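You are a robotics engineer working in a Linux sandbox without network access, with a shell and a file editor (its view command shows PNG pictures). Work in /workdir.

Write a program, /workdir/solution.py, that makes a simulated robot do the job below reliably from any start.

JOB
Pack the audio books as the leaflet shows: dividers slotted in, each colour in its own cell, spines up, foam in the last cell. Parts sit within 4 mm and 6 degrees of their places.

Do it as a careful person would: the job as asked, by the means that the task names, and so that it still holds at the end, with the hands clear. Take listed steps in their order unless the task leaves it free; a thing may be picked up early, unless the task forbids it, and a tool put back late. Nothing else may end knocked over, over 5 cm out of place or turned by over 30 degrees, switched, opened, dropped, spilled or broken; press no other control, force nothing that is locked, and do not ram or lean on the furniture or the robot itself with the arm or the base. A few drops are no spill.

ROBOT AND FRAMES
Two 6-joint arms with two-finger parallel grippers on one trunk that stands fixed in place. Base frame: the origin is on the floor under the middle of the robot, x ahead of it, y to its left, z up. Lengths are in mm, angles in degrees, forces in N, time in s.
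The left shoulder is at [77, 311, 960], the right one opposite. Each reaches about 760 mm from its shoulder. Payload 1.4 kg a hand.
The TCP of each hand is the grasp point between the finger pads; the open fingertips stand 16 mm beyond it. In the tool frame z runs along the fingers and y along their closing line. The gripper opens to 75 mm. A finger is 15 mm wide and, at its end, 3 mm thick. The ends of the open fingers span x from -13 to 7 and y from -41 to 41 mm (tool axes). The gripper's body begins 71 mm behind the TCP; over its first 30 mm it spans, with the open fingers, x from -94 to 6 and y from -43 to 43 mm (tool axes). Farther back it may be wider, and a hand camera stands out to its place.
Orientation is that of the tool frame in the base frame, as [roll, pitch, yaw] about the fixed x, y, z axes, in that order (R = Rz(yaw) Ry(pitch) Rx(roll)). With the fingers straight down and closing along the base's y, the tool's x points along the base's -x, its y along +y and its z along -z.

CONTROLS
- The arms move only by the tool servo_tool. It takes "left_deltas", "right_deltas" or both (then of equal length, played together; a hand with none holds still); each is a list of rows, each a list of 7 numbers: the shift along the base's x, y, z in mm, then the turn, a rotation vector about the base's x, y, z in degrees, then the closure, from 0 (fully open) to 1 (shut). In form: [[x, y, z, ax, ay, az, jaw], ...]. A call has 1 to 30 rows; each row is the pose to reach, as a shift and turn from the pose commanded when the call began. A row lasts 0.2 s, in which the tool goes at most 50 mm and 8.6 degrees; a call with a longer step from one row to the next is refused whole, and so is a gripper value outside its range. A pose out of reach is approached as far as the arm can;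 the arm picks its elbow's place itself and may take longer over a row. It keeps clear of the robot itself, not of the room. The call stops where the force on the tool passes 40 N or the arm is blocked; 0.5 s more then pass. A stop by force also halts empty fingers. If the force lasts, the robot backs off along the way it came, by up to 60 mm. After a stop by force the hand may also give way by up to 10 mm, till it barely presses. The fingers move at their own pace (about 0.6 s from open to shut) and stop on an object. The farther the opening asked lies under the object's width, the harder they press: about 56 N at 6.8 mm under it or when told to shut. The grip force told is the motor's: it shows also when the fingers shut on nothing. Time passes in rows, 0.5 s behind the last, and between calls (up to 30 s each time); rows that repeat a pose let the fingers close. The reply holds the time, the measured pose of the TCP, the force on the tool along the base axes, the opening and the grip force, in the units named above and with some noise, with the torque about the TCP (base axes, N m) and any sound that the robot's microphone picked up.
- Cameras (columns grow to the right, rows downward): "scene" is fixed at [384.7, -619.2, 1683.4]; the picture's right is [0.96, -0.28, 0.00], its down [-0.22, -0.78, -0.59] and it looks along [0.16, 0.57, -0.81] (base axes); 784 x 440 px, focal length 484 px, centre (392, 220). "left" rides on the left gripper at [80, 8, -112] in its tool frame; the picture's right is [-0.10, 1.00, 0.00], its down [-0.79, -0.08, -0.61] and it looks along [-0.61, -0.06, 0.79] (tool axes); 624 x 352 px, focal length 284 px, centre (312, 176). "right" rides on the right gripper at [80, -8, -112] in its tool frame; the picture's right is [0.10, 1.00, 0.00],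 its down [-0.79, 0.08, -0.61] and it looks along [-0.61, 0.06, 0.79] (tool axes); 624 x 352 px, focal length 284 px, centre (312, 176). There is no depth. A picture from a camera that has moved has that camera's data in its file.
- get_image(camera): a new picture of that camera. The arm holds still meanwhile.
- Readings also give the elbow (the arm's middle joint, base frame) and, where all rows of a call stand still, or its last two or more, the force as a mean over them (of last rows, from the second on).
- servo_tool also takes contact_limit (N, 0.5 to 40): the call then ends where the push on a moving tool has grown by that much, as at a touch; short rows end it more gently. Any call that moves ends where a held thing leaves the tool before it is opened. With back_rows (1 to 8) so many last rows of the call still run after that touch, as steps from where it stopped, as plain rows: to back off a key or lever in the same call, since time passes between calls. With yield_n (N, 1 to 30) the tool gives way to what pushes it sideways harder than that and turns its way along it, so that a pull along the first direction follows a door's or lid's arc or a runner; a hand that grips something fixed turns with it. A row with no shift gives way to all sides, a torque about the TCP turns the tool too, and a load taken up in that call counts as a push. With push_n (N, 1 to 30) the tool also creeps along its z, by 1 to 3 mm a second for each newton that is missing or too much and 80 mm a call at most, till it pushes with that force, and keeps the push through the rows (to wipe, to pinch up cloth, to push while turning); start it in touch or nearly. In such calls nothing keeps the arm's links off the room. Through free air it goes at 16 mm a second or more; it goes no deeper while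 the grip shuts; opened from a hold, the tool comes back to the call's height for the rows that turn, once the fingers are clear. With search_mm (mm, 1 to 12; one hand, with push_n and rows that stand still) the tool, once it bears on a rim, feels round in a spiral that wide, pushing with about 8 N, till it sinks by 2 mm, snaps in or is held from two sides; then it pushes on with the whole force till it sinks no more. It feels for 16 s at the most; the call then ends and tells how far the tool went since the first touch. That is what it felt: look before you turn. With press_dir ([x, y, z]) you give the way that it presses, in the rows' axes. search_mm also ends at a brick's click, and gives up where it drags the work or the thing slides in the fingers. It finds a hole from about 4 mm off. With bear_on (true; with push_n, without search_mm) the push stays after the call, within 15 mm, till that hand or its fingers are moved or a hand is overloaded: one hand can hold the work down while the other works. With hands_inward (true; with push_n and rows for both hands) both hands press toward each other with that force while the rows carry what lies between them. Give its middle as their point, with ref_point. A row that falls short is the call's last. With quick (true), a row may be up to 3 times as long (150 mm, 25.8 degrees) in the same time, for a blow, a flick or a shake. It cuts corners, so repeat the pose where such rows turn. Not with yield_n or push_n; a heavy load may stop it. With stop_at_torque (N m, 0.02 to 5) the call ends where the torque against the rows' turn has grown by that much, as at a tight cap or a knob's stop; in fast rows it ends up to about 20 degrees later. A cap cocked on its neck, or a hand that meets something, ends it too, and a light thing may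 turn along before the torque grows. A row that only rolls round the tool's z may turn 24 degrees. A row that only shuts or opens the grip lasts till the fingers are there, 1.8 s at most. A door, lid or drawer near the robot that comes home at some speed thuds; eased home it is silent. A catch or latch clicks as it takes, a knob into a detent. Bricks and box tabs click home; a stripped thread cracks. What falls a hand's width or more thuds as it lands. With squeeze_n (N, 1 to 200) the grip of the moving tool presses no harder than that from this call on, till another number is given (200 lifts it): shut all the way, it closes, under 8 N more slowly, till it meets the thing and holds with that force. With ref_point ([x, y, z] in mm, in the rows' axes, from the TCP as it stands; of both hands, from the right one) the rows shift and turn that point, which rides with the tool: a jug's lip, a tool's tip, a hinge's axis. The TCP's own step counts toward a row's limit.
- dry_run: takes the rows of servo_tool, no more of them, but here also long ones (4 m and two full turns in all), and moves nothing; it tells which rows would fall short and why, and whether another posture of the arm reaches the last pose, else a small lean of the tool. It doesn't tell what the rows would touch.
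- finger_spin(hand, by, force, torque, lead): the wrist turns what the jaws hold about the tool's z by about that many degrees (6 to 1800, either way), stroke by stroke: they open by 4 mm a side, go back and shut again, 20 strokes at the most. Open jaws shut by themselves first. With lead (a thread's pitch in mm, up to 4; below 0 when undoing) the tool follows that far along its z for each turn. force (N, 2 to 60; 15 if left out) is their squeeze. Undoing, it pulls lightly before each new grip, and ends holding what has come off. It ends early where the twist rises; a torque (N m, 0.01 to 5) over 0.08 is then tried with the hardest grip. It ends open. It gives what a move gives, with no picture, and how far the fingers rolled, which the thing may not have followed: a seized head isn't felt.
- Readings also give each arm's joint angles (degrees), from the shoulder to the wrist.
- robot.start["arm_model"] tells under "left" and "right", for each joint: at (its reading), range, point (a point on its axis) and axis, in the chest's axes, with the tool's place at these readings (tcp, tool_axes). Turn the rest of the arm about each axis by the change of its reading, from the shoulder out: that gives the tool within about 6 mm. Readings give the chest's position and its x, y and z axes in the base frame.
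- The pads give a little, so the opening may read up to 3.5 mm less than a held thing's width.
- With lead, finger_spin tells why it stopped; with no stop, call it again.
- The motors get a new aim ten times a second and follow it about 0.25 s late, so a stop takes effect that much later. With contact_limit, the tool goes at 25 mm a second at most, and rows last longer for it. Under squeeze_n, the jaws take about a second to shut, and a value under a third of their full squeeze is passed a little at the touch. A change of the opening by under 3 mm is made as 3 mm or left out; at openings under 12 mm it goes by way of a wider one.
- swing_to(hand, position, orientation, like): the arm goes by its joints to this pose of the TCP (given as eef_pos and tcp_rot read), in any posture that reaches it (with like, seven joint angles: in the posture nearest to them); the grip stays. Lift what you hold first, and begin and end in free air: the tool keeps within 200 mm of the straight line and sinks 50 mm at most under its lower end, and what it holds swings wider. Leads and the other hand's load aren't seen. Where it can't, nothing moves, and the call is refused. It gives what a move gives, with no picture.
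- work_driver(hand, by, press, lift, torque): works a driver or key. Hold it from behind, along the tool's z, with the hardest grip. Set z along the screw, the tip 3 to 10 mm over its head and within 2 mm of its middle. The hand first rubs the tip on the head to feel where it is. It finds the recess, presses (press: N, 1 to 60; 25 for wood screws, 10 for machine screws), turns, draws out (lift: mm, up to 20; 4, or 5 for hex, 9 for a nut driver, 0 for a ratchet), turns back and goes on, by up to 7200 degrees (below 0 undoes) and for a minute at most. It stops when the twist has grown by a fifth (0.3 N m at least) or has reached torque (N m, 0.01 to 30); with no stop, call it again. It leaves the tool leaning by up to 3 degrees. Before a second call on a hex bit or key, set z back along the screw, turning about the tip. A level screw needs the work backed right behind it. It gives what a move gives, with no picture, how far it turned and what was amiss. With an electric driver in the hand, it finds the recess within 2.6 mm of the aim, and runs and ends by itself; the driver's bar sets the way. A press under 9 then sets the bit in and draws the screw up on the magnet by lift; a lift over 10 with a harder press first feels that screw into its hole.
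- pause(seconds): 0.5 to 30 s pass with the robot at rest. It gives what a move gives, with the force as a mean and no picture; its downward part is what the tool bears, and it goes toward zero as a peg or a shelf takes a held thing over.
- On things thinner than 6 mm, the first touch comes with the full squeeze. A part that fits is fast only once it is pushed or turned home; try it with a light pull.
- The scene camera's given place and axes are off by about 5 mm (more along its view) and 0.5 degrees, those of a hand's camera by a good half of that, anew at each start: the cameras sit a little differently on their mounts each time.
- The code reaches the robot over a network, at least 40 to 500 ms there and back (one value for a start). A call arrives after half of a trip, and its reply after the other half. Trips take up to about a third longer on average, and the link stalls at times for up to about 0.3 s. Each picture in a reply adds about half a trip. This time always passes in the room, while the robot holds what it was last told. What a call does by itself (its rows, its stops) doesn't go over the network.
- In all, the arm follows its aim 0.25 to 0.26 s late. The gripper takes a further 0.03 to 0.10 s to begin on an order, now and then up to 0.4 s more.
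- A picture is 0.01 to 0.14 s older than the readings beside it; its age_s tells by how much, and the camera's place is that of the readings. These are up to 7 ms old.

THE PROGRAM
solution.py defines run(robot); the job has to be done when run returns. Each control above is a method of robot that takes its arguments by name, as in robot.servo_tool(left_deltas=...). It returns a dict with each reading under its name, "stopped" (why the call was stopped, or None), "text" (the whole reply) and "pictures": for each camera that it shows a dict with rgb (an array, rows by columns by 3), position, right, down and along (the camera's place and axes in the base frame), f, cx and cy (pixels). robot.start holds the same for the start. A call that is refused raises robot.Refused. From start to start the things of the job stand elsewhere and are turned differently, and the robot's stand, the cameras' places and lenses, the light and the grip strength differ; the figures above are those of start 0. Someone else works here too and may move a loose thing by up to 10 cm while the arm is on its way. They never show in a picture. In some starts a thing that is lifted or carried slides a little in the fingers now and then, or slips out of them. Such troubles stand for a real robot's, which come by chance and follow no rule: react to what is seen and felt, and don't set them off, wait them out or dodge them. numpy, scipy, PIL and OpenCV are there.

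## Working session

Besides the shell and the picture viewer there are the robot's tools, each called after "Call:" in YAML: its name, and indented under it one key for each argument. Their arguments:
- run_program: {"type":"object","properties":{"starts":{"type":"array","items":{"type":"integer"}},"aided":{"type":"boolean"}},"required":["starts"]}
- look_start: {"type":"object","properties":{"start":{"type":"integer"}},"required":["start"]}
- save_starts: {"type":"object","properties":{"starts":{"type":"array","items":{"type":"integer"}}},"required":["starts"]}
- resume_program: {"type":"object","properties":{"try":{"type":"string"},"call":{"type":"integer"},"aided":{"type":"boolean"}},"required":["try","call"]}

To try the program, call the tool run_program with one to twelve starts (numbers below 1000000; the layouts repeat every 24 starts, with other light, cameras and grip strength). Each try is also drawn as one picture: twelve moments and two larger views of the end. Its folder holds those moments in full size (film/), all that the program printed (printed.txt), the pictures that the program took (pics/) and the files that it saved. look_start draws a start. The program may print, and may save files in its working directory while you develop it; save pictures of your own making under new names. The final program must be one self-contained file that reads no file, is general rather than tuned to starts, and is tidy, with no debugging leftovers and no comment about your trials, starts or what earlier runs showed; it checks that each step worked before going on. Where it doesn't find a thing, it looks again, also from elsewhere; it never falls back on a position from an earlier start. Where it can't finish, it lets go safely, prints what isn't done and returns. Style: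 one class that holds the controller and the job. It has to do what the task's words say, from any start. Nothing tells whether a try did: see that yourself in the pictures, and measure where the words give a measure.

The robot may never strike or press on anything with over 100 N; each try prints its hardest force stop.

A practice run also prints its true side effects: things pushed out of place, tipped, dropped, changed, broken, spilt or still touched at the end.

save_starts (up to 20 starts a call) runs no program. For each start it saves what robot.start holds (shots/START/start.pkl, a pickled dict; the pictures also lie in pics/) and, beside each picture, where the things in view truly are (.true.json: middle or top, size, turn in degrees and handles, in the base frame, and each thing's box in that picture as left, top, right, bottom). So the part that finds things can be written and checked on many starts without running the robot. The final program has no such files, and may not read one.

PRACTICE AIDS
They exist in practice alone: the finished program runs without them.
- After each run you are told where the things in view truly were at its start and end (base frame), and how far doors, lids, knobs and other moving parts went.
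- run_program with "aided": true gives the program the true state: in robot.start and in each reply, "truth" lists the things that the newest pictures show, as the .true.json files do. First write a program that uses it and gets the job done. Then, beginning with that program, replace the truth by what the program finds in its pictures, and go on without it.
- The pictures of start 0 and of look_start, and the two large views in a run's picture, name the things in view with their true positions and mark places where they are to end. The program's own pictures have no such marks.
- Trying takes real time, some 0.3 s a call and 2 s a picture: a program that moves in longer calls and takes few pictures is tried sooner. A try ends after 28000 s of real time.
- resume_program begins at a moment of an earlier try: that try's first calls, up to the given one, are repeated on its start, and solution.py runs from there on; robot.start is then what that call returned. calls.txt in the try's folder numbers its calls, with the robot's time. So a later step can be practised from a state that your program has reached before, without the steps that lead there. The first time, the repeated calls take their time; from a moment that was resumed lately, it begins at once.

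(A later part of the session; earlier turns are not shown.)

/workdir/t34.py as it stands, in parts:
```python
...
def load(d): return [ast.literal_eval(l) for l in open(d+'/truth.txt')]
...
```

View /workdir/v/m.png

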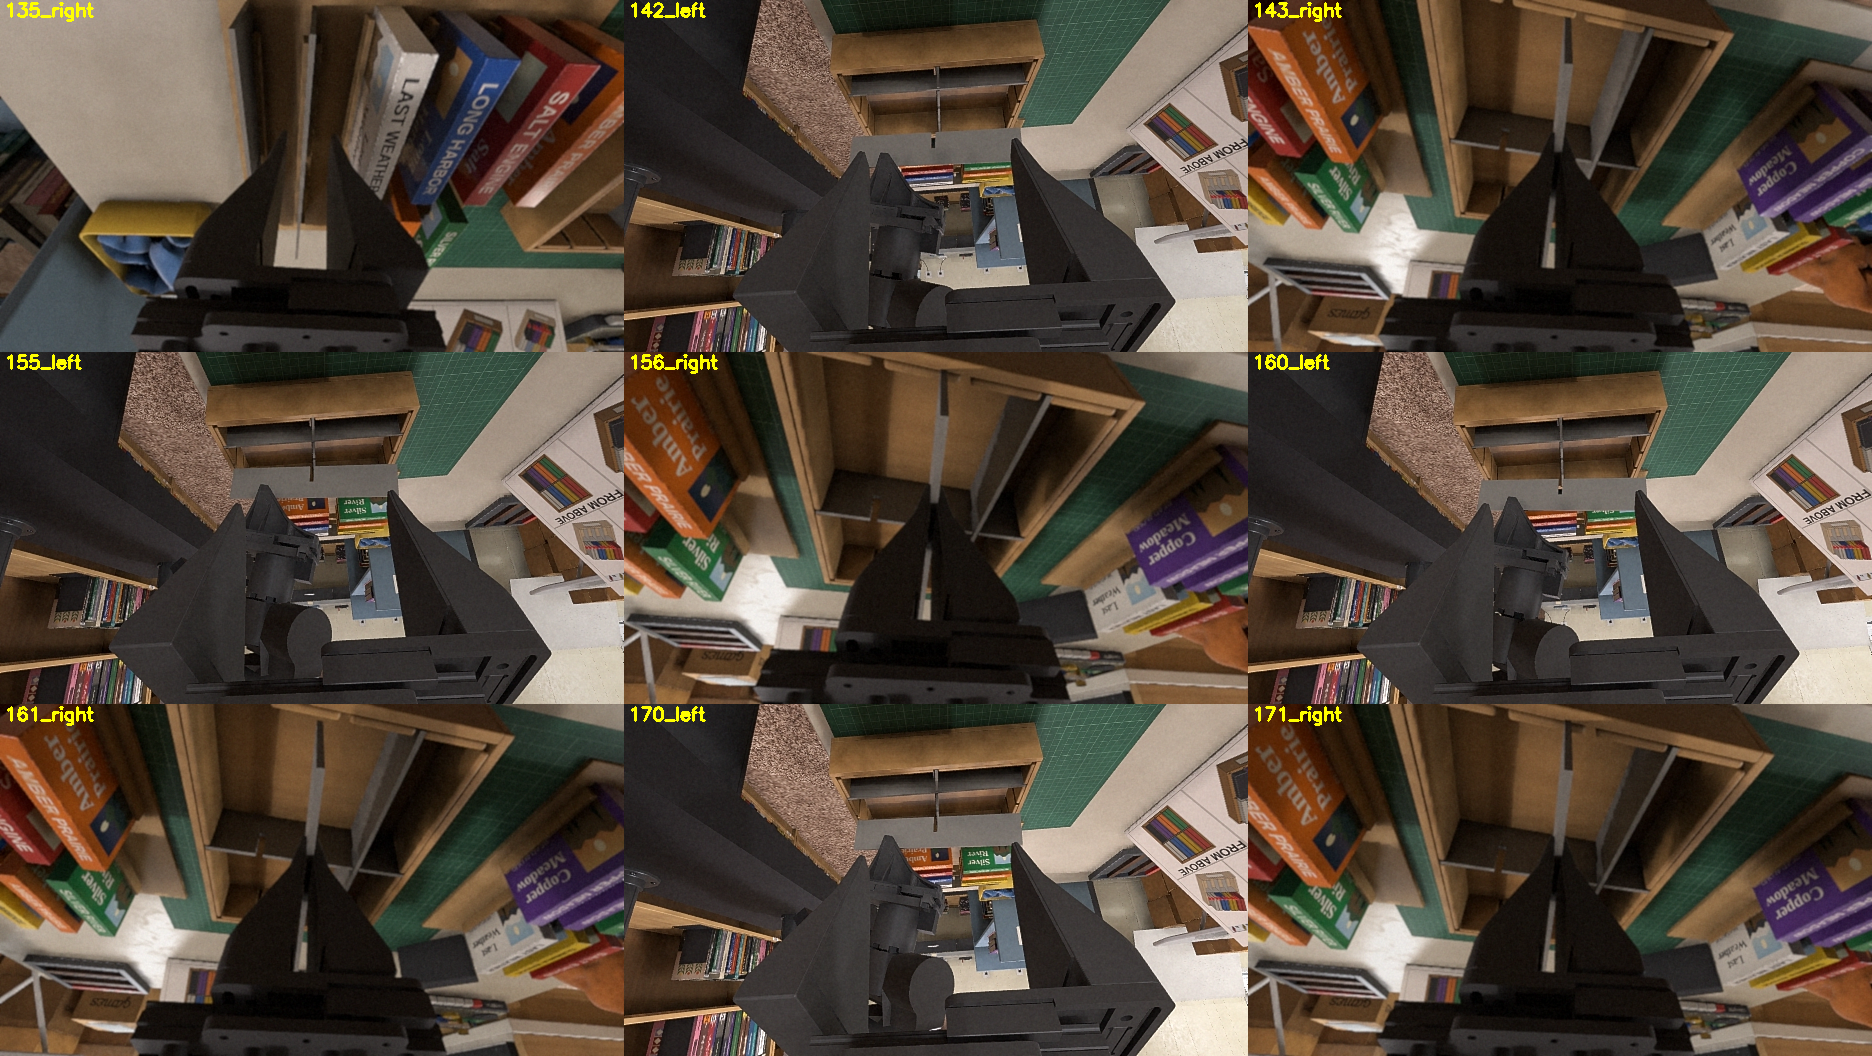

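```bash
cd /workdir && cat t34.py | head -40; awk '/GRIP comb/,/INSPECT cross/' runs/047_start499/log.txt | grep -v -E '^      (try|fit)' | cut -c1-170 | head -90
```

```text
import numpy as np,sys,glob,ast
def inbox(T):
    b=[t for t in T if t['name']=='cassette box']
    if not b: return None
    b=b[0];a=np.radians((b['yaw']+180)%180-90);out=[]
    for t in T:
        z=complex(*(np.array(t['centre'][:2])-b['centre'][:2]))*np.exp(-1j*a)
        if t is not b and abs(z.real)<120 and abs(z.imag)<90 and t['centre'][2]<786: out.append((t['name'],z))
    return out
def load(d): return [ast.literal_eval(l) for l in open(d+'/truth.txt')]
if __name__=='__main__':
  for d in sys.argv[1:]:
    last=None
    for n,cam,T in load(d):
        o=inbox(T)
        if o is None: continue
        for nm,z in o:
            key=(nm[:5],int(np.sign(z.real)) if nm[0] in'bf' else 0,int(np.floor(z.imag/20.5)) if nm[0] in 'bf' else int(round(z.imag/41)))
            last=last or {}
            h=last.setdefault(key,[])
            if not h or abs(h[-1][1]-z)>1.3: h.append((n,z))
    print(d)
    for k,h in last.items(): print('  ',k,' '.join(f'#{n}:{z.real:.1f},{z.imag:.1f}' for n,z in h))
GRIP comb divider left at=[-62.    0.   46.8] tilt=8 lean=0 roll=0 open=22 serves=True cost=8 #48
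   closed 2.2
   glide [-32.2 432.9 122.5] [134.4 422.5 123.1] #55
   seen [ 4.5 79.7 83.9] [ -3.5 -85.6 106.2] in hand [-65.1  -0.5  47.3  -0.8 173.8  -0.1] #58
   settle [ 0.2 83.5 61.5] [ -0.  -82.5  79.4] #61
   glide [ 0.3 81.4 53.9] [ -0.1 -84.6  72.1] #62
   wiggle [ 1.5 82.4 53.8] [  1.5 -83.6  71.7] #63
   seen [-0.2 81.6 53.2] [ -0.3 -84.2  72.8] in hand [-64.7  -0.5  47.   -0.8 174.5  -0.1] #65
Trying again: the comb divider caught on the rim
   glide [  1.2  81.7 123.9] [  0.8 -84.2 143.6] #66
   seen [-0.7 82.  86.4] [ -0.3 -84.2 102.2] in hand [-64.9  -0.5  45.5  -0.8 173.8  -0.1] #69
   settle [-0.2 82.2 62.5] [  0.5 -83.8  80.4] #71
   glide [ 0.2 81.2 54.1] [  0.4 -84.8  72.3] #72
   wiggle [ 4.6 80.3 50.4] [  4.5 -85.7  69.5] #73
   seen [ 4.  79.7 49. ] [  4.1 -86.1  69.4] in hand [-64.7  -0.5  46.   -0.8 174.3  -0.2] #75
   glide [ 2.4 82.  54.9] [  2.5 -85.   58.1] #76
   seen [ 2.9 82.3 56. ] [  3.5 -84.7  59.7] in hand [-63.8  -0.6  46.   -0.8 174.5  -0.1] #78
   wiggle [ 3.6 82.8 56.1] [  4.6 -84.1  60.6] #79
   seen [ 3.8 83.  55.3] [  4.8 -83.9  59.3] in hand [-63.7  -0.6  46.3  -0.8 174.5  -0.1] #81
Trying again: the far end of the comb divider doesn't go in
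   glide [  5.1  83.1 122.4] [  6.3 -83.8 126.4] #82
   seen [-0.4 80.  88.2] [ -0.4 -86.2 103.9] in hand [-65.   -0.6  47.5  -0.7 173.4  -0.1] #85
   settle [-0.4 82.3 59.9] [ -0.2 -83.8  77.3] #86
   glide [ 2.6 81.8 49.3] [  2.7 -84.2  67.6] #87
   seen [ 2.4 80.7 49.5] [  2.  -85.1  69.4] in hand [-65.1  -0.6  47.1  -0.7 173.9  -0.1] #89
   glide [ 1.5 81.  54.6] [  1.5 -85.9  58.6] #90
   seen [ 1.9 82.2 55.2] [  2.6 -84.8  59.7] in hand [-64.1  -0.6  46.9  -0.7 174.2  -0.1] #92
   wiggle [ 2.6 82.6 55.3] [  4.1 -84.3  60.7] #93
   seen [ 2.4 83.7 54.2] [  4.1 -83.2  58.9] in hand [-63.5  -0.6  47.3  -0.7 174.1  -0. ] #95
Trying again: the far end of the comb divider doesn't go in
   glide [  4.4  83.3 124.5] [  6.2 -83.6 129.9] #96
   seen [ 0.1 79.1 89. ] [  0.6 -87.2 104.1] in hand [-64.7  -0.6  48.3  -0.6 173.1  -0.1] #99
   settle [ 0.4 82.  61.3] [  0.4 -84.   79.5] #100
   glide [ 1.9 81.5 48.6] [  1.7 -84.5  66.8] #101
   seen [ 2.1 81.  48.8] [  1.5 -84.8  69. ] in hand [-64.6  -0.6  47.9  -0.6 173.8  -0.1] #103
   glide [ 2.6 82.4 55.5] [  1.9 -84.5  58.7] #104
   seen [ 2.5 82.5 55.6] [  2.3 -84.4  59.4] in hand [-63.9  -0.7  47.8  -0.5 174.1  -0.1] #106
   wiggle [ 3.8 82.9 55.8] [  3.7 -84.   60.2] #107
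   seen [ 3.1 83.4 55.3] [  3.5 -83.5  59.3] in hand [-63.4  -0.7  47.8  -0.5 174.   -0.1] #109
Trying again: the far end of the comb divider doesn't go in
   glide [  4.   83.9 122.5] [  4.9 -83.1 126.2] #110
   seen [ 0.1 79.3 89.3] [  0.2 -87.  105. ] in hand [-64.7  -0.7  48.8  -0.4 173.   -0. ] #113
   settle [ 0.2 82.6 61.6] [  0.8 -83.5  79.1] #114
   glide [ 2.1 81.8 49.1] [  1.4 -84.3  66.9] #115
   seen [ 1.6 81.  49.4] [  0.8 -84.8  68.9] in hand [-64.9  -0.7  48.1  -0.3 173.5  -0. ] #117
   glide [ 0.9 80.5 51.7] [ -1.  -86.5  55.8] #118
   seen [ 1.2 80.7 51.9] [ -0.4 -86.2  56.3] in hand [-64.1  -0.7  47.9  -0.4 173.7   0.1] #120
   wiggle [ 1.8 81.5 47.6] [ -0.6 -85.4  52.1] #121
   seen [ 1.2 81.2 46.5] [ -0.8 -85.7  50.2] in hand [-64.1  -0.7  47.7  -0.3 173.5   0.1] #123
   glide [ 0.8 82.2 12.1] [ -0.7 -84.8  13.3] #124
   seen [ 0.9 81.9 11.7] [ -0.8 -85.1  13. ] in hand [-64.5  -0.7  48.   -0.3 173.7   0.1] #126
INSPECT comb divider m=0.74 [ 0.1  0.2  0.3 -0.5 -0.3  0.5] True #130
GRIP cross divider left at=[-68.    0.   46.8] tilt=8 lean=0 roll=0 open=22 serves=True cost=8 #130
   closed 2.2
   glide [-49.8 483.3 124. ] [183.8 458.6 125.2] #137
   seen [-120.9   33.    87.1] [113.3  38.  104.9] in hand [-67.2  -0.2  45.2   0.  172.3   0.4] #140
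   settle [-116.6   41.4   59.7] [117.7  40.9  78. ] #141
   glide [-116.9   40.9   47.4] [117.4  41.1  65.4] #142
   seen [-117.    40.4   46.4] [117.2  40.3  66.3] in hand [-67.4  -0.3  45.4   0.1 172.8   0.6] #144
   glide [-117.8   40.7   44.7] [117.2  39.5  44.9] #145
   seen [-117.7   40.1   44.2] [117.3  39.   45.3] in hand [-67.4  -0.3  45.4   0.1 173.    0.7] #147
   glide [-116.2   40.3   11.5] [118.8  39.3  12. ] #148
   seen [-117.9   40.3   12.9] [117.1  38.9  12. ] in hand [-66.6  -0.3  44.2   0.  172.6   0.8] #150
INSPECT cross divider m=0.72 [-0.3 -1.2  2.3 -1.8 -0.1 -0. ] True #154
```

```bash
cd /workdir && python3 - <<'EOF'
from t34 import load
for n,c,T in load('runs/047_start499'):
    if 56<n<131 and c=='left':
        print(n,c,[(t['name'][:5],t['centre'],t['yaw']) for t in T if t['name'] in('cassette box','comb divider')])
print(T[0])
EOF
awk '/GRIP cross divider right/,/GRIP red/' runs/047_start499/log.txt | grep -v -E '^      (try|fit)' | cut -c1-170 | head -90
```

```text
58 left [('casse', [425.0, 13.0, 768.0], 94.0), ('comb ', [424.0, 15.0, 858.0], -86.0)]
65 left [('casse', [425.0, 13.0, 768.0], 94.0), ('comb ', [423.0, 16.0, 827.0], -84.0)]
69 left [('casse', [425.0, 13.0, 768.0], 94.0), ('comb ', [423.0, 16.0, 858.0], -84.0)]
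75 left [('casse', [425.0, 13.0, 768.0], 94.0), ('comb ', [427.0, 14.0, 823.0], -84.0)]
78 left [('casse', [425.0, 13.0, 768.0], 94.0), ('comb ', [427.0, 13.0, 822.0], -84.0)]
81 left [('casse', [425.0, 13.0, 768.0], 94.0), ('comb ', [428.0, 14.0, 821.0], -84.0)]
85 left [('casse', [425.0, 13.0, 768.0], 94.0), ('comb ', [423.0, 13.0, 860.0], -84.0)]
89 left [('casse', [425.0, 13.0, 768.0], 94.0), ('comb ', [425.0, 15.0, 823.0], -84.0)]
92 left [('casse', [425.0, 13.0, 768.0], 94.0), ('comb ', [426.0, 14.0, 821.0], -84.0)]
95 left [('casse', [425.0, 13.0, 768.0], 94.0), ('comb ', [427.0, 14.0, 820.0], -84.0)]
99 left [('casse', [425.0, 13.0, 768.0], 94.0), ('comb ', [424.0, 12.0, 860.0], -84.0)]
103 left [('casse', [425.0, 13.0, 768.0], 94.0), ('comb ', [425.0, 15.0, 822.0], -84.0)]
106 left [('casse', [425.0, 13.0, 768.0], 94.0), ('comb ', [426.0, 14.0, 821.0], -84.0)]
109 left [('casse', [425.0, 13.0, 768.0], 94.0), ('comb ', [427.0, 14.0, 821.0], -84.0)]
113 left [('casse', [425.0, 13.0, 768.0], 94.0), ('comb ', [424.0, 12.0, 861.0], -85.0)]
117 left [('casse', [425.0, 13.0, 768.0], 94.0), ('comb ', [425.0, 15.0, 822.0], -85.0)]
120 left [('casse', [425.0, 13.0, 768.0], 94.0), ('comb ', [425.0, 12.0, 818.0], -85.0)]
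123 left [('casse', [425.0, 13.0, 768.0], 94.0), ('comb ', [424.0, 12.0, 812.0], -86.0)]
126 left [('casse', [425.0, 13.0, 768.0], 94.0), ('comb ', [424.0, 12.0, 776.0], -85.0)]
130 left [('casse', [425.0, 13.0, 768.0], 94.0), ('comb ', [424.0, 13.0, 773.0], -86.0)]
{'name': 'cassette box', 'centre': [425.0, 13.0, 768.0], 'size': [181.0, 250.0, 57.0], 'yaw': 94.0, 'tilt': 0, 'foot_top_z': [740.0, 797.0]}
GRIP cross divider right at=[-68.    0.   46.8] tilt=8 lean=0 roll=0 open=22 serves=True cost=8 #154
   closed 2.2
   glide [-118.6 -294.   121.3] [ 116.4 -299.   121.9] #161
   seen [-114.2   -1.    70.8] [117.7   1.8 108.9] in hand [-67.    1.   55.    0.5 177.2  -1.1] #164
   settle [-117.     0.1   61.4] [117.3   0.5  79.4] #166
   glide [-116.1   -0.2   47.9] [118.2  -0.1  66.3] #167
   seen [-113.4   -0.4   56.6] [121.4   1.6  66.3] in hand [-68.6   1.1  49.2   0.6 175.1  -1.8] #169
Trying again: the cross divider caught on the rim
   glide [-112.5    0.2  122.6] [122.2   2.8 132.6] #170
   seen [-113.4    0.2   87.7] [121.3  -0.6 100.6] in hand [-72.7   1.2  49.5   0.5 174.1  -1.9] #173
   settle [-117.    -0.1   59.4] [117.4   0.2  76. ] #174
   glide [-116.5    0.3   51.7] [117.9   0.6  68.4] #175
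   seen [-118.5    1.1   51.8] [115.7  -0.2  71.2] in hand [-70.9   1.3  49.5   0.2 174.7  -2.4] #177
   glide [-115.5    2.3   54. ] [119.4   2.7  60.4] #178
   seen [-116.2    3.1   54.8] [118.7   3.1  62.6] in hand [-70.2   1.3  49.5   0.1 175.1  -2.9] #180
   wiggle [-115.7    4.1   53.1] [119.    4.6  63.4] #181
   seen [-116.     5.    52.6] [118.8   5.6  62.2] in hand [-70.3   1.4  50.4   0.1 174.9  -3. ] #183
Trying again: the far end of the cross divider doesn't go in
   glide [-116.4    4.1  122.1] [118.3   5.4 132. ] #184
   seen [-116.8   -0.3   86.3] [117.4  -0.2 105. ] in hand [-69.9   1.4  50.8   0.1 175.   -3.1] #187
   settle [-116.3   -0.1   61. ] [117.9  -0.4  79.2] #188
   glide [-115.7    0.8   48.4] [118.5   0.6  67.1] #189
   seen [-115.6    1.    50. ] [118.7   1.2  68.3] in hand [-70.6   1.5  50.2   0.1 174.9  -3.5] #191
   glide [-109.7    3.6   51. ] [125.    3.4  61.4] #192
   seen [-107.6    4.4   51.5] [127.2   3.5  62.7] in hand [-72.7   1.5  49.8  -0.  175.1  -3.5] #194
   wiggle [-103.2    4.9   48.8] [131.3   3.4  64.5] #195
   seen [-104.7    5.1   49. ] [130.    3.3  62.4] in hand [-72.4   1.5  50.2  -0.2 174.6  -3.5] #197
Trying again: the far end of the cross divider doesn't go in
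   glide [-104.6    4.   121.5] [130.    3.1 135.5] #198
   seen [-116.9   -1.1   86.3] [117.4  -2.6 104.8] in hand [-71.2   1.5  49.    0.8 174.7  -3.6] #201
   settle [-116.7    0.    61.2] [117.6   0.7  79.1] #202
   glide [-116.6   -0.2   50.9] [117.7   0.1  68.9] #203
   seen [-118.7    0.1   52.2] [115.7  -0.   69. ] in hand [-68.9   1.5  47.9   0.8 174.4  -4. ] #205
   glide [-115.7    1.8   53.2] [119.2   2.9  59.3] #206
   seen [-112.5    2.7   53.8] [122.4   3.3  61.7] in hand [-71.1   1.5  46.8   0.8 174.8  -4.3] #208
   wiggle [-111.8    3.1   53. ] [123.    3.1  62.8] #209
   seen [-112.9    3.7   52.9] [122.    3.3  61.5] in hand [-71.2   1.5  46.4   0.8 174.6  -4.3] #211
Trying again: the far end of the cross divider doesn't go in
   glide [-112.8    3.2  120.8] [122.1   3.4 128.6] #212
   seen [-118.4   -0.5   87.1] [116.2  -3.5  99.7] in hand [-70.2   1.5  46.3   0.4 173.2  -4.3] #215
   settle [-117.1   -0.1   60.9] [117.3  -0.8  77.8] #216
   glide [-114.4    2.3   50.6] [119.8   2.   69.6] #217
   seen [-114.3    2.7   50.6] [119.6   1.1  72.8] in hand [-68.2   1.5  46.5   0.4 174.   -4.6] #219
   glide [-110.6    3.1   50.3] [124.3   2.4  59.1] #220
   seen [-110.7    3.9   51. ] [124.2   3.1  59.5] in hand [-68.1   1.4  45.2   0.2 174.   -4.5] #222
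   wiggle [-105.4    4.4   47.9] [129.2   3.   61.5] #223
   seen [-106.7    4.5   47.7] [128.    1.8  59.2] in hand [-68.6   1.4  45.   -0.  173.6  -4.4] #225
Trying again: the far end of the cross divider doesn't go in
   glide [-106.2    4.3  122.2] [128.5   2.2 134.8] #226
   seen [-114.8    0.7   85.6] [119.3  -1.  105.5] in hand [-69.7   1.4  45.7  -0.1 174.2  -4.4] #229
   settle [-116.3   -0.1   60.9] [117.9   0.1  79.4] #231
   glide [-117.4   -1.2   48. ] [117.   -1.2  64.8] #232
   seen [-119.    -0.4   50.4] [115.5  -1.8  65.2] in hand [-68.1   1.3  43.6  -0.1 173.7  -4.7] #234
   glide [-118.9   -0.9   44.5] [116.1   1.9  45.5] #235
   seen [-119.3   -0.4   45.3] [115.6   3.   46.2] in hand [-67.7   1.3  42.5   0.1 173.8  -4.7] #237
   glide [-117.7   -0.9   18.1] [117.3   3.   19.3] #238
   wiggle [-117.3   -1.5   14.8] [117.7   3.2  16.8] #239
   glide [-117.4   -1.3   14.9] [117.6   2.6  16.1] #240
   wiggle [-117.3   -1.    11.6] [117.6   3.3  13.3] #241
   glide [-117.5   -0.9   11.7] [117.5   2.4  12.6] #242
   seen [-117.3   -0.4   13. ] [117.7   2.1  15.8] in hand [-67.8   1.2  41.3   0.1 174.4  -4.7] #244
INSPECT cross divider m=0.69 [-1.6  0.8  2.7  1.5 -0.2  0.2] True #248
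GRIP cross divider right at=[-68.    0.   46.8] tilt=8 lean=0 roll=0 open=22 serves=True cost=8 #248
   closed 2.2
   glide [-117.4 -332.   123. ] [ 117.6 -335.5  124.2] #255
   seen [-114.3  -38.7   74.9] [118.4 -43.5 108. ] in hand [-64.9   1.2  55.5   0.6 175.8  -1.1] #258
   settle [-115.9  -40.8   61.5] [118.5 -40.7  79.5] #259
   glide [-117.1  -40.8   47.6] [117.3 -40.4  65.6] #260
   seen [-121.6  -40.6   57. ] [113.2 -40.2  64.5] in hand [-63.    1.2  47.1   0.6 173.5  -1.5] #262
Trying again: the cross divider caught on the rim
   glide [-120.6  -40.5  122.2] [114.3 -40.  130.7] #263
   seen [-112.3  -41.6   86.7] [122.4 -42.5  97.7] in hand [-68.4   1.3  46.8   0.5 172.1  -1.5] #266
   settle [-116.   -41.3   60.9] [118.2 -41.3  79.3] #269
   glide [-116.8  -40.7   47.9] [117.5 -40.3  66.4] #270
   seen [-115.7  -41.3   46.3] [118.1 -41.5  69.6] in hand [-68.1   1.3  47.6   0.4 173.4  -1.9] #272
   glide [-118.5  -41.7   44.4] [116.4 -40.   46.3] #273
   seen [-118.4  -41.    44.9] [116.6 -39.1  47.3] in hand [-68.6   1.4  48.    0.3 173.6  -2.2] #275
   glide [-118.2  -41.1   11.3] [116.8 -39.   12.4] #276
   seen [-117.3  -41.2   13.9] [117.7 -39.5  14.7] in hand [-69.8   1.4  46.3   0.3 173.4  -2.2] #278
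INSPECT cross divider m=0.71 [-1.7  0.3  3.6  1.4 -0.1 -0.1] True #282
GRIP red cassette left at=[-5.   0.  69.1] tilt=12 lean=0 roll=0 open=36 serves=True cost=12 #282
```

```bash
cd /workdir && awk '/GRIP cross divider right/,/GRIP red/' runs/047_start499/log.txt | grep -v -E '^      (try)' | cut -c1-170 | head -32; cat rep.py;  python3 - <<'EOF'
from t34 import load
for n,c,T in load('runs/047_start499'):
    if 154<n<283 and c=='left':
        print(n,c,[(t['name'][:5],t['centre'],t['yaw'],t['tilt']) for t in T if t['name']=='cassette box' or t['name']=='cross divider' and t['centre'][2]>775])
EOF
```

```text
GRIP cross divider right at=[-68.    0.   46.8] tilt=8 lean=0 roll=0 open=22 serves=True cost=8 #154
      fit 157 view 69 right rackx10 m=0.57 z=5.9
   closed 2.2
   glide [-118.6 -294.   121.3] [ 116.4 -299.   121.9] #161
      fit 158 view 70 left boxx3 m=0.46 z=4.5
      fit 159 view 71 right boxx3 m=0.30 z=5.8
      fit 160 view 70 left crossx1 m=0.48 z=3.2
      fit 161 view 71 right crossx1 m=0.00 
      fit 162 view 71 right crossx1 m=0.61 z=3.5
   seen [-114.2   -1.    70.8] [117.7   1.8 108.9] in hand [-67.    1.   55.    0.5 177.2  -1.1] #164
   settle [-117.     0.1   61.4] [117.3   0.5  79.4] #166
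   glide [-116.1   -0.2   47.9] [118.2  -0.1  66.3] #167
      fit 163 view 72 left boxx3 m=0.45 z=2.0
      fit 164 view 73 right boxx3 m=0.31 z=4.1
      fit 165 view 72 left crossx1 m=0.50 z=4.7
      fit 166 view 73 right crossx1 m=nan 
   seen [-113.4   -0.4   56.6] [121.4   1.6  66.3] in hand [-68.6   1.1  49.2   0.6 175.1  -1.8] #169
Trying again: the cross divider caught on the rim
   glide [-112.5    0.2  122.6] [122.2   2.8 132.6] #170
      fit 167 view 74 left boxx3 m=0.48 z=1.0
      fit 168 view 75 right boxx3 m=0.35 z=5.2
      fit 169 view 74 left crossx1 m=0.57 z=1.0
      fit 170 view 75 right crossx1 m=nan 
   seen [-113.4    0.2   87.7] [121.3  -0.6 100.6] in hand [-72.7   1.2  49.5   0.5 174.1  -1.9] #173
   settle [-117.    -0.1   59.4] [117.4   0.2  76. ] #174
   glide [-116.5    0.3   51.7] [117.9   0.6  68.4] #175
      fit 171 view 76 left boxx3 m=0.49 z=1.1
      fit 172 view 77 right boxx3 m=0.35 z=4.3
      fit 173 view 76 left crossx1 m=0.59 z=3.0
      fit 174 view 77 right crossx1 m=nan 
   seen [-118.5    1.1   51.8] [115.7  -0.2  71.2] in hand [-70.9   1.3  49.5   0.2 174.7  -2.4] #177
   glide [-115.5    2.3   54. ] [119.4   2.7  60.4] #178
from offl import *
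import types,gzip,os
g={};exec(compile(open('packer.py').read(),'packer','exec'),g);globals().update(g)
m=types.ModuleType('packer_rec');sys.modules['packer_rec']=m;m.Record=Record
def state(run,n):
    d=run if os.path.isdir(str(run)) else sorted(glob.glob(f'runs/*_start{run}'))[-1]
    st,v,things,a,k=pickle.load(gzip.open(f'{d}/fit{n:03d}.pkl'));P=Packer.__new__(Packer);P.__dict__.update(st)
    im=cv2.imread(f'{d}/view{v.id:03d}.png',-1);v.rgb=im[...,2::-1].astype(np.float32);v.hidden=im[...,3]<255;prepared(v)
    return P,v,things,a,k
def mont(ims,cols=2,w=780,out='v/m.png'):
    ims=[cv2.resize(i,(w,int(w*0.563)),interpolation=cv2.INTER_AREA) for i in ims]
    while len(ims)%cols: ims.append(ims[0]*0)
    cv2.imwrite(out,np.vstack([np.hstack(ims[i:i+cols]) for i in range(0,len(ims),cols)]))
if __name__=='__main__':
    ims=[]
    for n in sys.argv[2:]:
        P,v,things,a,k=state(sys.argv[1],int(n));print(n,round(P.fit(v,things,0.0),2));ims.append(draw(g,P,v,things))
    mont(ims,min(2,len(ims)))
163 left [('casse', [425.0, 13.0, 768.0], 94.0, 0), ('cross', [430.0, 13.0, 857.0], 1.0, 4)]
168 left [('casse', [425.0, 13.0, 768.0], 94.0, 0), ('cross', [431.0, 14.0, 825.0], 0.0, 1)]
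172 left [('casse', [425.0, 13.0, 768.0], 94.0, 0), ('cross', [427.0, 12.0, 858.0], -1.0, 2)]
176 left [('casse', [425.0, 13.0, 768.0], 94.0, 0), ('cross', [423.0, 12.0, 825.0], 0.0, 2)]
179 left [('casse', [425.0, 13.0, 768.0], 94.0, 0), ('cross', [427.0, 16.0, 822.0], 0.0, 2)]
182 left [('casse', [425.0, 13.0, 768.0], 94.0, 0), ('cross', [427.0, 17.0, 821.0], 0.0, 2)]
186 left [('casse', [425.0, 13.0, 768.0], 94.0, 0), ('cross', [426.0, 11.0, 858.0], 0.0, 3)]
190 left [('casse', [425.0, 13.0, 768.0], 94.0, 0), ('cross', [427.0, 12.0, 822.0], 0.0, 3)]
193 left [('casse', [425.0, 13.0, 768.0], 94.0, 0), ('cross', [434.0, 16.0, 820.0], 0.0, 3)]
196 left [('casse', [425.0, 13.0, 768.0], 94.0, 0), ('cross', [437.0, 16.0, 819.0], 0.0, 3)]
200 left [('casse', [425.0, 13.0, 768.0], 94.0, 0), ('cross', [423.0, 11.0, 859.0], 0.0, 3)]
204 left [('casse', [425.0, 13.0, 768.0], 94.0, 0), ('cross', [423.0, 12.0, 824.0], 0.0, 4)]
207 left [('casse', [425.0, 13.0, 768.0], 94.0, 0), ('cross', [427.0, 16.0, 822.0], 1.0, 4)]
210 left [('casse', [425.0, 13.0, 768.0], 94.0, 0), ('cross', [427.0, 17.0, 821.0], 1.0, 4)]
214 left [('casse', [425.0, 13.0, 768.0], 94.0, 0), ('cross', [424.0, 11.0, 857.0], 0.0, 4)]
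218 left [('casse', [425.0, 13.0, 768.0], 94.0, 0), ('cross', [426.0, 14.0, 825.0], 1.0, 5)]
221 left [('casse', [425.0, 13.0, 768.0], 94.0, 0), ('cross', [431.0, 17.0, 819.0], 1.0, 4)]
224 left [('casse', [425.0, 13.0, 768.0], 94.0, 0), ('cross', [435.0, 17.0, 817.0], 1.0, 4)]
228 left [('casse', [425.0, 13.0, 768.0], 94.0, 0), ('cross', [425.0, 13.0, 859.0], 2.0, 5)]
233 left [('casse', [425.0, 13.0, 768.0], 94.0, 0), ('cross', [422.0, 11.0, 821.0], 2.0, 5)]
236 left [('casse', [425.0, 13.0, 768.0], 94.0, 0), ('cross', [424.0, 14.0, 808.0], 3.0, 4)]
243 left [('casse', [425.0, 13.0, 769.0], 94.0, 0), ('cross', [425.0, 13.0, 776.0], 4.0, 3)]
247 left [('casse', [425.0, 13.0, 768.0], 94.0, 0)]
257 left [('casse', [425.0, 13.0, 768.0], 94.0, 0), ('cross', [430.0, -29.0, 858.0], 1.0, 4)]
261 left [('casse', [425.0, 13.0, 768.0], 94.0, 0), ('cross', [429.0, -28.0, 823.0], 3.0, 1)]
265 left [('casse', [425.0, 13.0, 768.0], 94.0, 0), ('cross', [433.0, -30.0, 855.0], 2.0, 3)]
271 left [('casse', [425.0, 13.0, 768.0], 94.0, 0), ('cross', [427.0, -29.0, 820.0], 3.0, 5)]
274 left [('casse', [425.0, 13.0, 768.0], 94.0, 0), ('cross', [426.0, -28.0, 808.0], 3.0, 1)]
277 left [('casse', [425.0, 13.0, 768.0], 94.0, 0)]
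281 left [('casse', [425.0, 13.0, 768.0], 94.0, 0)]
```

```bash
cd /workdir && python3 - <<'EOF'
from t34 import load
last=None
for n,c,T in load('runs/047_start499'):
    if n<283:
        r=[(t['name'][:5],t['centre'],t['yaw']) for t in T if t['name']=='cassette rack' or (t['name']=='cassette box') or (t['name'][:5] in('boxed','cross') and t['centre'][1]<-200)]
        if c!='left' or n<60: print(n,c,r[:5])
        if n>160: break
EOF
sed -n 1,60p runs/047_start499/log.txt | cut -c1-150 | grep -v "      try"; python3 rep.py runs/047_start499 157 158 159 160
```

```text
1 scene [('casse', [598.0, 53.0, 768.0], 79.0), ('cross', [445.0, -282.0, 770.0], 0.0), ('cross', [445.0, -322.0, 770.0], 0.0), ('boxed', [511.0, -235.0, 781.0], -90.0), ('boxed', [379.0, -235.0, 781.0], -90.0)]
3 scene [('casse', [598.0, 53.0, 768.0], 79.0), ('cross', [445.0, -282.0, 770.0], 0.0), ('cross', [445.0, -322.0, 770.0], 0.0), ('boxed', [511.0, -235.0, 781.0], -90.0), ('boxed', [379.0, -235.0, 781.0], -90.0)]
5 scene [('casse', [598.0, 53.0, 768.0], 79.0), ('cross', [445.0, -282.0, 770.0], 0.0), ('cross', [445.0, -322.0, 770.0], 0.0), ('boxed', [511.0, -235.0, 781.0], -90.0), ('boxed', [379.0, -235.0, 781.0], -90.0)]
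7 scene [('casse', [598.0, 53.0, 768.0], 79.0), ('cross', [445.0, -282.0, 770.0], 0.0), ('cross', [445.0, -322.0, 770.0], 0.0), ('boxed', [511.0, -235.0, 781.0], -90.0), ('boxed', [379.0, -235.0, 781.0], -90.0)]
9 scene [('casse', [598.0, 53.0, 768.0], 79.0), ('cross', [445.0, -282.0, 770.0], 0.0), ('cross', [445.0, -322.0, 770.0], 0.0), ('boxed', [511.0, -235.0, 781.0], -90.0), ('boxed', [379.0, -235.0, 781.0], -90.0)]
12 left [('casse', [598.0, 53.0, 768.0], 79.0), ('cross', [445.0, -282.0, 770.0], 0.0), ('cross', [445.0, -322.0, 770.0], 0.0), ('boxed', [511.0, -235.0, 781.0], -90.0), ('boxed', [379.0, -235.0, 781.0], -90.0)]
14 left [('casse', [598.0, 53.0, 768.0], 79.0), ('cross', [445.0, -282.0, 770.0], 0.0), ('cross', [445.0, -322.0, 770.0], 0.0), ('boxed', [511.0, -235.0, 781.0], -90.0), ('boxed', [379.0, -235.0, 781.0], -90.0)]
16 left [('casse', [598.0, 53.0, 768.0], 79.0), ('cross', [445.0, -282.0, 770.0], 0.0), ('cross', [445.0, -322.0, 770.0], 0.0), ('boxed', [511.0, -235.0, 781.0], -90.0), ('boxed', [379.0, -235.0, 781.0], -90.0)]
18 left [('casse', [598.0, 53.0, 768.0], 79.0), ('cross', [445.0, -282.0, 770.0], 0.0), ('cross', [445.0, -322.0, 770.0], 0.0), ('boxed', [511.0, -235.0, 781.0], -90.0), ('boxed', [379.0, -235.0, 781.0], -90.0)]
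21 right [('casse', [598.0, 53.0, 768.0], 79.0), ('cross', [445.0, -282.0, 770.0], 0.0), ('cross', [445.0, -322.0, 770.0], 0.0), ('boxed', [511.0, -235.0, 781.0], -90.0), ('boxed', [379.0, -235.0, 781.0], -90.0)]
23 right [('casse', [598.0, 53.0, 768.0], 79.0), ('cross', [445.0, -282.0, 770.0], 0.0), ('cross', [445.0, -322.0, 770.0], 0.0), ('boxed', [511.0, -235.0, 781.0], -90.0), ('boxed', [379.0, -235.0, 781.0], -90.0)]
25 right [('casse', [598.0, 53.0, 768.0], 79.0), ('cross', [445.0, -282.0, 770.0], 0.0), ('cross', [445.0, -322.0, 770.0], 0.0), ('boxed', [511.0, -235.0, 781.0], -90.0), ('boxed', [379.0, -235.0, 781.0], -90.0)]
27 right [('casse', [598.0, 53.0, 768.0], 79.0), ('cross', [445.0, -282.0, 770.0], 0.0), ('cross', [445.0, -322.0, 770.0], 0.0), ('boxed', [511.0, -235.0, 781.0], -90.0), ('boxed', [379.0, -235.0, 781.0], -90.0)]
31 left [('casse', [598.0, 53.0, 768.0], 79.0), ('cross', [445.0, -282.0, 770.0], 0.0), ('cross', [445.0, -322.0, 770.0], 0.0), ('boxed', [511.0, -235.0, 781.0], -90.0), ('boxed', [379.0, -235.0, 781.0], -90.0)]
45 left [('casse', [425.0, 13.0, 768.0], 94.0), ('cross', [445.0, -282.0, 770.0], 0.0), ('cross', [445.0, -322.0, 770.0], 0.0), ('boxed', [511.0, -235.0, 781.0], -90.0), ('boxed', [379.0, -235.0, 781.0], -90.0)]
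48 left [('casse', [425.0, 13.0, 768.0], 94.0), ('cross', [445.0, -282.0, 770.0], 0.0), ('cross', [445.0, -322.0, 770.0], 0.0), ('boxed', [511.0, -235.0, 781.0], -90.0), ('boxed', [379.0, -235.0, 781.0], -90.0)]
51 left [('casse', [425.0, 13.0, 768.0], 94.0), ('cross', [445.0, -282.0, 770.0], 0.0), ('cross', [445.0, -322.0, 770.0], 0.0), ('boxed', [511.0, -235.0, 781.0], -90.0), ('boxed', [379.0, -235.0, 781.0], -90.0)]
57 right [('casse', [425.0, 13.0, 768.0], 94.0), ('cross', [445.0, -282.0, 770.0], 0.0), ('cross', [445.0, -322.0, 770.0], 0.0), ('boxed', [511.0, -235.0, 781.0], -90.0), ('boxed', [379.0, -235.0, 781.0], -90.0)]
58 left [('casse', [425.0, 13.0, 768.0], 94.0), ('cross', [445.0, -282.0, 770.0], 0.0), ('cross', [445.0, -322.0, 770.0], 0.0), ('boxed', [511.0, -235.0, 781.0], -90.0), ('boxed', [379.0, -235.0, 781.0], -90.0)]
64 right [('casse', [425.0, 13.0, 768.0], 94.0), ('cross', [445.0, -282.0, 770.0], 0.0), ('cross', [445.0, -322.0, 770.0], 0.0), ('boxed', [511.0, -235.0, 781.0], -90.0), ('boxed', [379.0, -235.0, 781.0], -90.0)]
68 right [('casse', [425.0, 13.0, 768.0], 94.0), ('cross', [445.0, -282.0, 770.0], 0.0), ('cross', [445.0, -322.0, 770.0], 0.0), ('boxed', [511.0, -235.0, 781.0], -90.0), ('boxed', [379.0, -235.0, 781.0], -90.0)]
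74 right [('casse', [425.0, 13.0, 768.0], 94.0), ('cross', [445.0, -282.0, 770.0], 0.0), ('cross', [445.0, -322.0, 770.0], 0.0), ('boxed', [511.0, -235.0, 781.0], -90.0), ('boxed', [379.0, -235.0, 781.0], -90.0)]
77 right [('casse', [425.0, 13.0, 768.0], 94.0), ('cross', [445.0, -282.0, 770.0], 0.0), ('cross', [445.0, -322.0, 770.0], 0.0), ('boxed', [511.0, -235.0, 781.0], -90.0), ('boxed', [379.0, -235.0, 781.0], -90.0)]
80 right [('casse', [425.0, 13.0, 768.0], 94.0), ('cross', [445.0, -282.0, 770.0], 0.0), ('cross', [445.0, -322.0, 770.0], 0.0), ('boxed', [511.0, -235.0, 781.0], -90.0), ('boxed', [379.0, -235.0, 781.0], -90.0)]
84 right [('casse', [425.0, 13.0, 768.0], 94.0), ('cross', [445.0, -282.0, 770.0], 0.0), ('cross', [445.0, -322.0, 770.0], 0.0), ('boxed', [511.0, -235.0, 781.0], -90.0), ('boxed', [379.0, -235.0, 781.0], -90.0)]
88 right [('casse', [425.0, 13.0, 768.0], 94.0), ('cross', [445.0, -282.0, 770.0], 0.0), ('cross', [445.0, -322.0, 770.0], 0.0), ('boxed', [511.0, -235.0, 781.0], -90.0), ('boxed', [379.0, -235.0, 781.0], -90.0)]
91 right [('casse', [425.0, 13.0, 768.0], 94.0), ('cross', [445.0, -282.0, 770.0], 0.0), ('cross', [445.0, -322.0, 770.0], 0.0), ('boxed', [511.0, -235.0, 781.0], -90.0), ('boxed', [379.0, -235.0, 781.0], -90.0)]
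94 right [('casse', [425.0, 13.0, 768.0], 94.0), ('cross', [445.0, -282.0, 770.0], 0.0), ('cross', [445.0, -322.0, 770.0], 0.0), ('boxed', [511.0, -235.0, 781.0], -90.0), ('boxed', [379.0, -235.0, 781.0], -90.0)]
98 right [('casse', [425.0, 13.0, 768.0], 94.0), ('cross', [445.0, -282.0, 770.0], 0.0), ('cross', [445.0, -322.0, 770.0], 0.0), ('boxed', [511.0, -235.0, 781.0], -90.0), ('boxed', [379.0, -235.0, 781.0], -90.0)]
102 right [('casse', [425.0, 13.0, 768.0], 94.0), ('cross', [445.0, -282.0, 770.0], 0.0), ('cross', [445.0, -322.0, 770.0], 0.0), ('boxed', [511.0, -235.0, 781.0], -90.0), ('boxed', [379.0, -235.0, 781.0], -90.0)]
105 right [('casse', [425.0, 13.0, 768.0], 94.0), ('cross', [445.0, -282.0, 770.0], 0.0), ('cross', [445.0, -322.0, 770.0], 0.0), ('boxed', [511.0, -235.0, 781.0], -90.0), ('boxed', [379.0, -235.0, 781.0], -90.0)]
108 right [('casse', [425.0, 13.0, 768.0], 94.0), ('cross', [445.0, -282.0, 770.0], 0.0), ('cross', [445.0, -322.0, 770.0], 0.0), ('boxed', [511.0, -235.0, 781.0], -90.0), ('boxed', [379.0, -235.0, 781.0], -90.0)]
112 right [('casse', [425.0, 13.0, 768.0], 94.0), ('cross', [445.0, -282.0, 770.0], 0.0), ('cross', [445.0, -322.0, 770.0], 0.0), ('boxed', [511.0, -235.0, 781.0], -90.0), ('boxed', [379.0, -235.0, 781.0], -90.0)]
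116 right [('casse', [425.0, 13.0, 768.0], 94.0), ('cross', [445.0, -282.0, 770.0], 0.0), ('cross', [445.0, -322.0, 770.0], 0.0), ('boxed', [511.0, -235.0, 781.0], -90.0), ('boxed', [379.0, -235.0, 781.0], -90.0)]
119 right [('casse', [425.0, 13.0, 768.0], 94.0), ('cross', [445.0, -282.0, 770.0], 0.0), ('cross', [445.0, -322.0, 770.0], 0.0), ('boxed', [511.0, -235.0, 781.0], -90.0), ('boxed', [379.0, -235.0, 781.0], -90.0)]
122 right [('casse', [425.0, 13.0, 768.0], 94.0), ('cross', [445.0, -282.0, 770.0], 0.0), ('cross', [445.0, -322.0, 770.0], 0.0), ('boxed', [511.0, -235.0, 781.0], -90.0), ('boxed', [379.0, -235.0, 781.0], -90.0)]
125 right [('casse', [425.0, 13.0, 768.0], 94.0), ('cross', [445.0, -282.0, 770.0], 0.0), ('cross', [445.0, -322.0, 770.0], 0.0), ('boxed', [511.0, -235.0, 781.0], -90.0), ('boxed', [379.0, -235.0, 781.0], -90.0)]
129 right [('casse', [425.0, 13.0, 768.0], 94.0), ('cross', [445.0, -282.0, 770.0], 0.0), ('cross', [445.0, -322.0, 770.0], 0.0), ('boxed', [511.0, -235.0, 781.0], -90.0), ('boxed', [379.0, -235.0, 781.0], -90.0)]
139 right [('casse', [425.0, 13.0, 768.0], 94.0), ('cross', [445.0, -282.0, 770.0], 0.0), ('cross', [445.0, -322.0, 770.0], 0.0), ('boxed', [511.0, -235.0, 781.0], -90.0), ('boxed', [379.0, -235.0, 781.0], -90.0)]
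143 right [('casse', [425.0, 13.0, 768.0], 94.0), ('cross', [445.0, -282.0, 770.0], 0.0), ('cross', [445.0, -322.0, 770.0], 0.0), ('boxed', [511.0, -235.0, 781.0], -90.0), ('boxed', [379.0, -235.0, 781.0], -90.0)]
146 right [('casse', [425.0, 13.0, 768.0], 94.0), ('cross', [445.0, -282.0, 770.0], 0.0), ('cross', [445.0, -322.0, 770.0], 0.0), ('boxed', [511.0, -235.0, 781.0], -90.0), ('boxed', [379.0, -235.0, 781.0], -90.0)]
149 right [('casse', [425.0, 13.0, 768.0], 94.0), ('cross', [445.0, -282.0, 770.0], 0.0), ('cross', [445.0, -322.0, 770.0], 0.0), ('boxed', [511.0, -235.0, 781.0], -90.0), ('boxed', [379.0, -235.0, 781.0], -90.0)]
153 right [('casse', [425.0, 13.0, 768.0], 94.0), ('cross', [445.0, -282.0, 770.0], 0.0), ('cross', [445.0, -322.0, 770.0], 0.0), ('boxed', [511.0, -235.0, 781.0], -90.0), ('boxed', [379.0, -235.0, 781.0], -90.0)]
157 right [('casse', [425.0, 13.0, 768.0], 94.0), ('cross', [445.0, -282.0, 770.0], 0.0), ('cross', [445.0, -322.0, 770.0], 0.0), ('boxed', [511.0, -235.0, 781.0], -90.0), ('boxed', [379.0, -235.0, 781.0], -90.0)]
   place rack [444. 370.] 0 0.44
   place rack [ 444. -222.] 4 0.29
   place box [594.  40.] -10 0.86
   place foam [545. 225.] -50 0.74
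      fit 1 view 1 scene rackx22 m=0.68 z=2.2
      fit 2 view 6 left rackx22 m=0.49 z=7.1
      fit 3 view 6 left crossx1 m=0.43 z=1.2
      fit 4 view 6 left crossx1 m=0.18 z=0.8
      fit 5 view 6 left crossx1 m=0.19 z=0.6
      fit 6 view 6 left crossx1 m=0.49 z=0.7
      fit 7 view 7 left rackx22 m=0.47 z=5.7
      fit 8 view 7 left crossx1 m=0.43 z=0.7
      fit 9 view 7 left crossx1 m=0.27 z=0.9
      fit 10 view 7 left crossx1 m=0.18 z=0.2
      fit 11 view 7 left crossx1 m=0.45 z=0.5
      fit 12 view 8 left rackx22 m=0.45 z=5.2
      fit 13 view 8 left crossx1 m=nan 
      fit 14 view 8 left crossx1 m=0.08 z=0.7
      fit 15 view 8 left crossx1 m=nan 
      fit 16 view 8 left crossx1 m=nan 
      fit 17 view 9 left rackx22 m=0.47 z=3.4
      fit 18 view 9 left crossx1 m=nan 
      fit 19 view 9 left crossx1 m=nan 
      fit 20 view 9 left crossx1 m=nan 
      fit 21 view 9 left crossx1 m=nan 
      fit 22 view 10 right rackx22 m=0.51 z=6.4
      fit 23 view 10 right crossx1 m=0.43 z=1.4
      fit 24 view 10 right crossx1 m=0.68 z=0.3
      fit 25 view 10 right crossx1 m=0.31 z=0.5
      fit 26 view 10 right crossx1 m=0.58 z=0.4
      fit 27 view 11 right rackx22 m=0.55 z=7.5
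      fit 28 view 11 right crossx1 m=0.28 z=0.7
      fit 29 view 11 right crossx1 m=0.60 z=1.2
      fit 30 view 11 right crossx1 m=0.30 z=0.8
      fit 31 view 11 right crossx1 m=0.66 z=0.8
      fit 32 view 12 right rackx22 m=0.31 z=6.3
      fit 33 view 12 right rackx22 m=0.51 z=5.3
      fit 34 view 12 right rackx22 m=0.52 z=2.6
      fit 35 view 12 right crossx1 m=0.33 z=0.2
      fit 36 view 12 right crossx1 m=0.77 z=0.3
      fit 37 view 12 right crossx1 m=nan 
      fit 38 view 12 right crossx1 m=nan 
      fit 39 view 13 right rackx22 m=0.51 z=3.2
      fit 40 view 13 right crossx1 m=nan 
      fit 41 view 13 right crossx1 m=nan 
      fit 42 view 13 right crossx1 m=nan 
      fit 43 view 13 right crossx1 m=nan 
SURVEY box [574.7  51.   -7.5] foam [537.  233.3 -52.3] 0.11 pur pur whi gre yel blu red com cro ora red gre blu ora whi yel cro cro foa
WALL left [-25.   85.3  50.4   0.  160.    0. ] 7/7 from [574.7  51.   -7.5] #28
      fit 44 view 14 left boxx1 m=0.31 z=2.2
      fit 45 view 14 left rackx22 m=0.52 z=3.3
      fit 46 view 14 left boxx1 m=0.59 z=0.3
   closed 10.8
      fit 47 view 15 left boxx1 m=0.49 z=2.3
      fit 48 view 16 left boxx1 m=0.54 z=2.6
LABEL 1 box [413.6   9.9   2.8] #48
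GRIP comb divider left at=[-62.    0.   46.8] tilt=8 lean=0 roll=0 open=22 serves=True cost=8 #48
      fit 49 view 17 left rackx10 m=0.52 z=3.6
157 0.57
158 0.46
159 0.3
160 0.48
```

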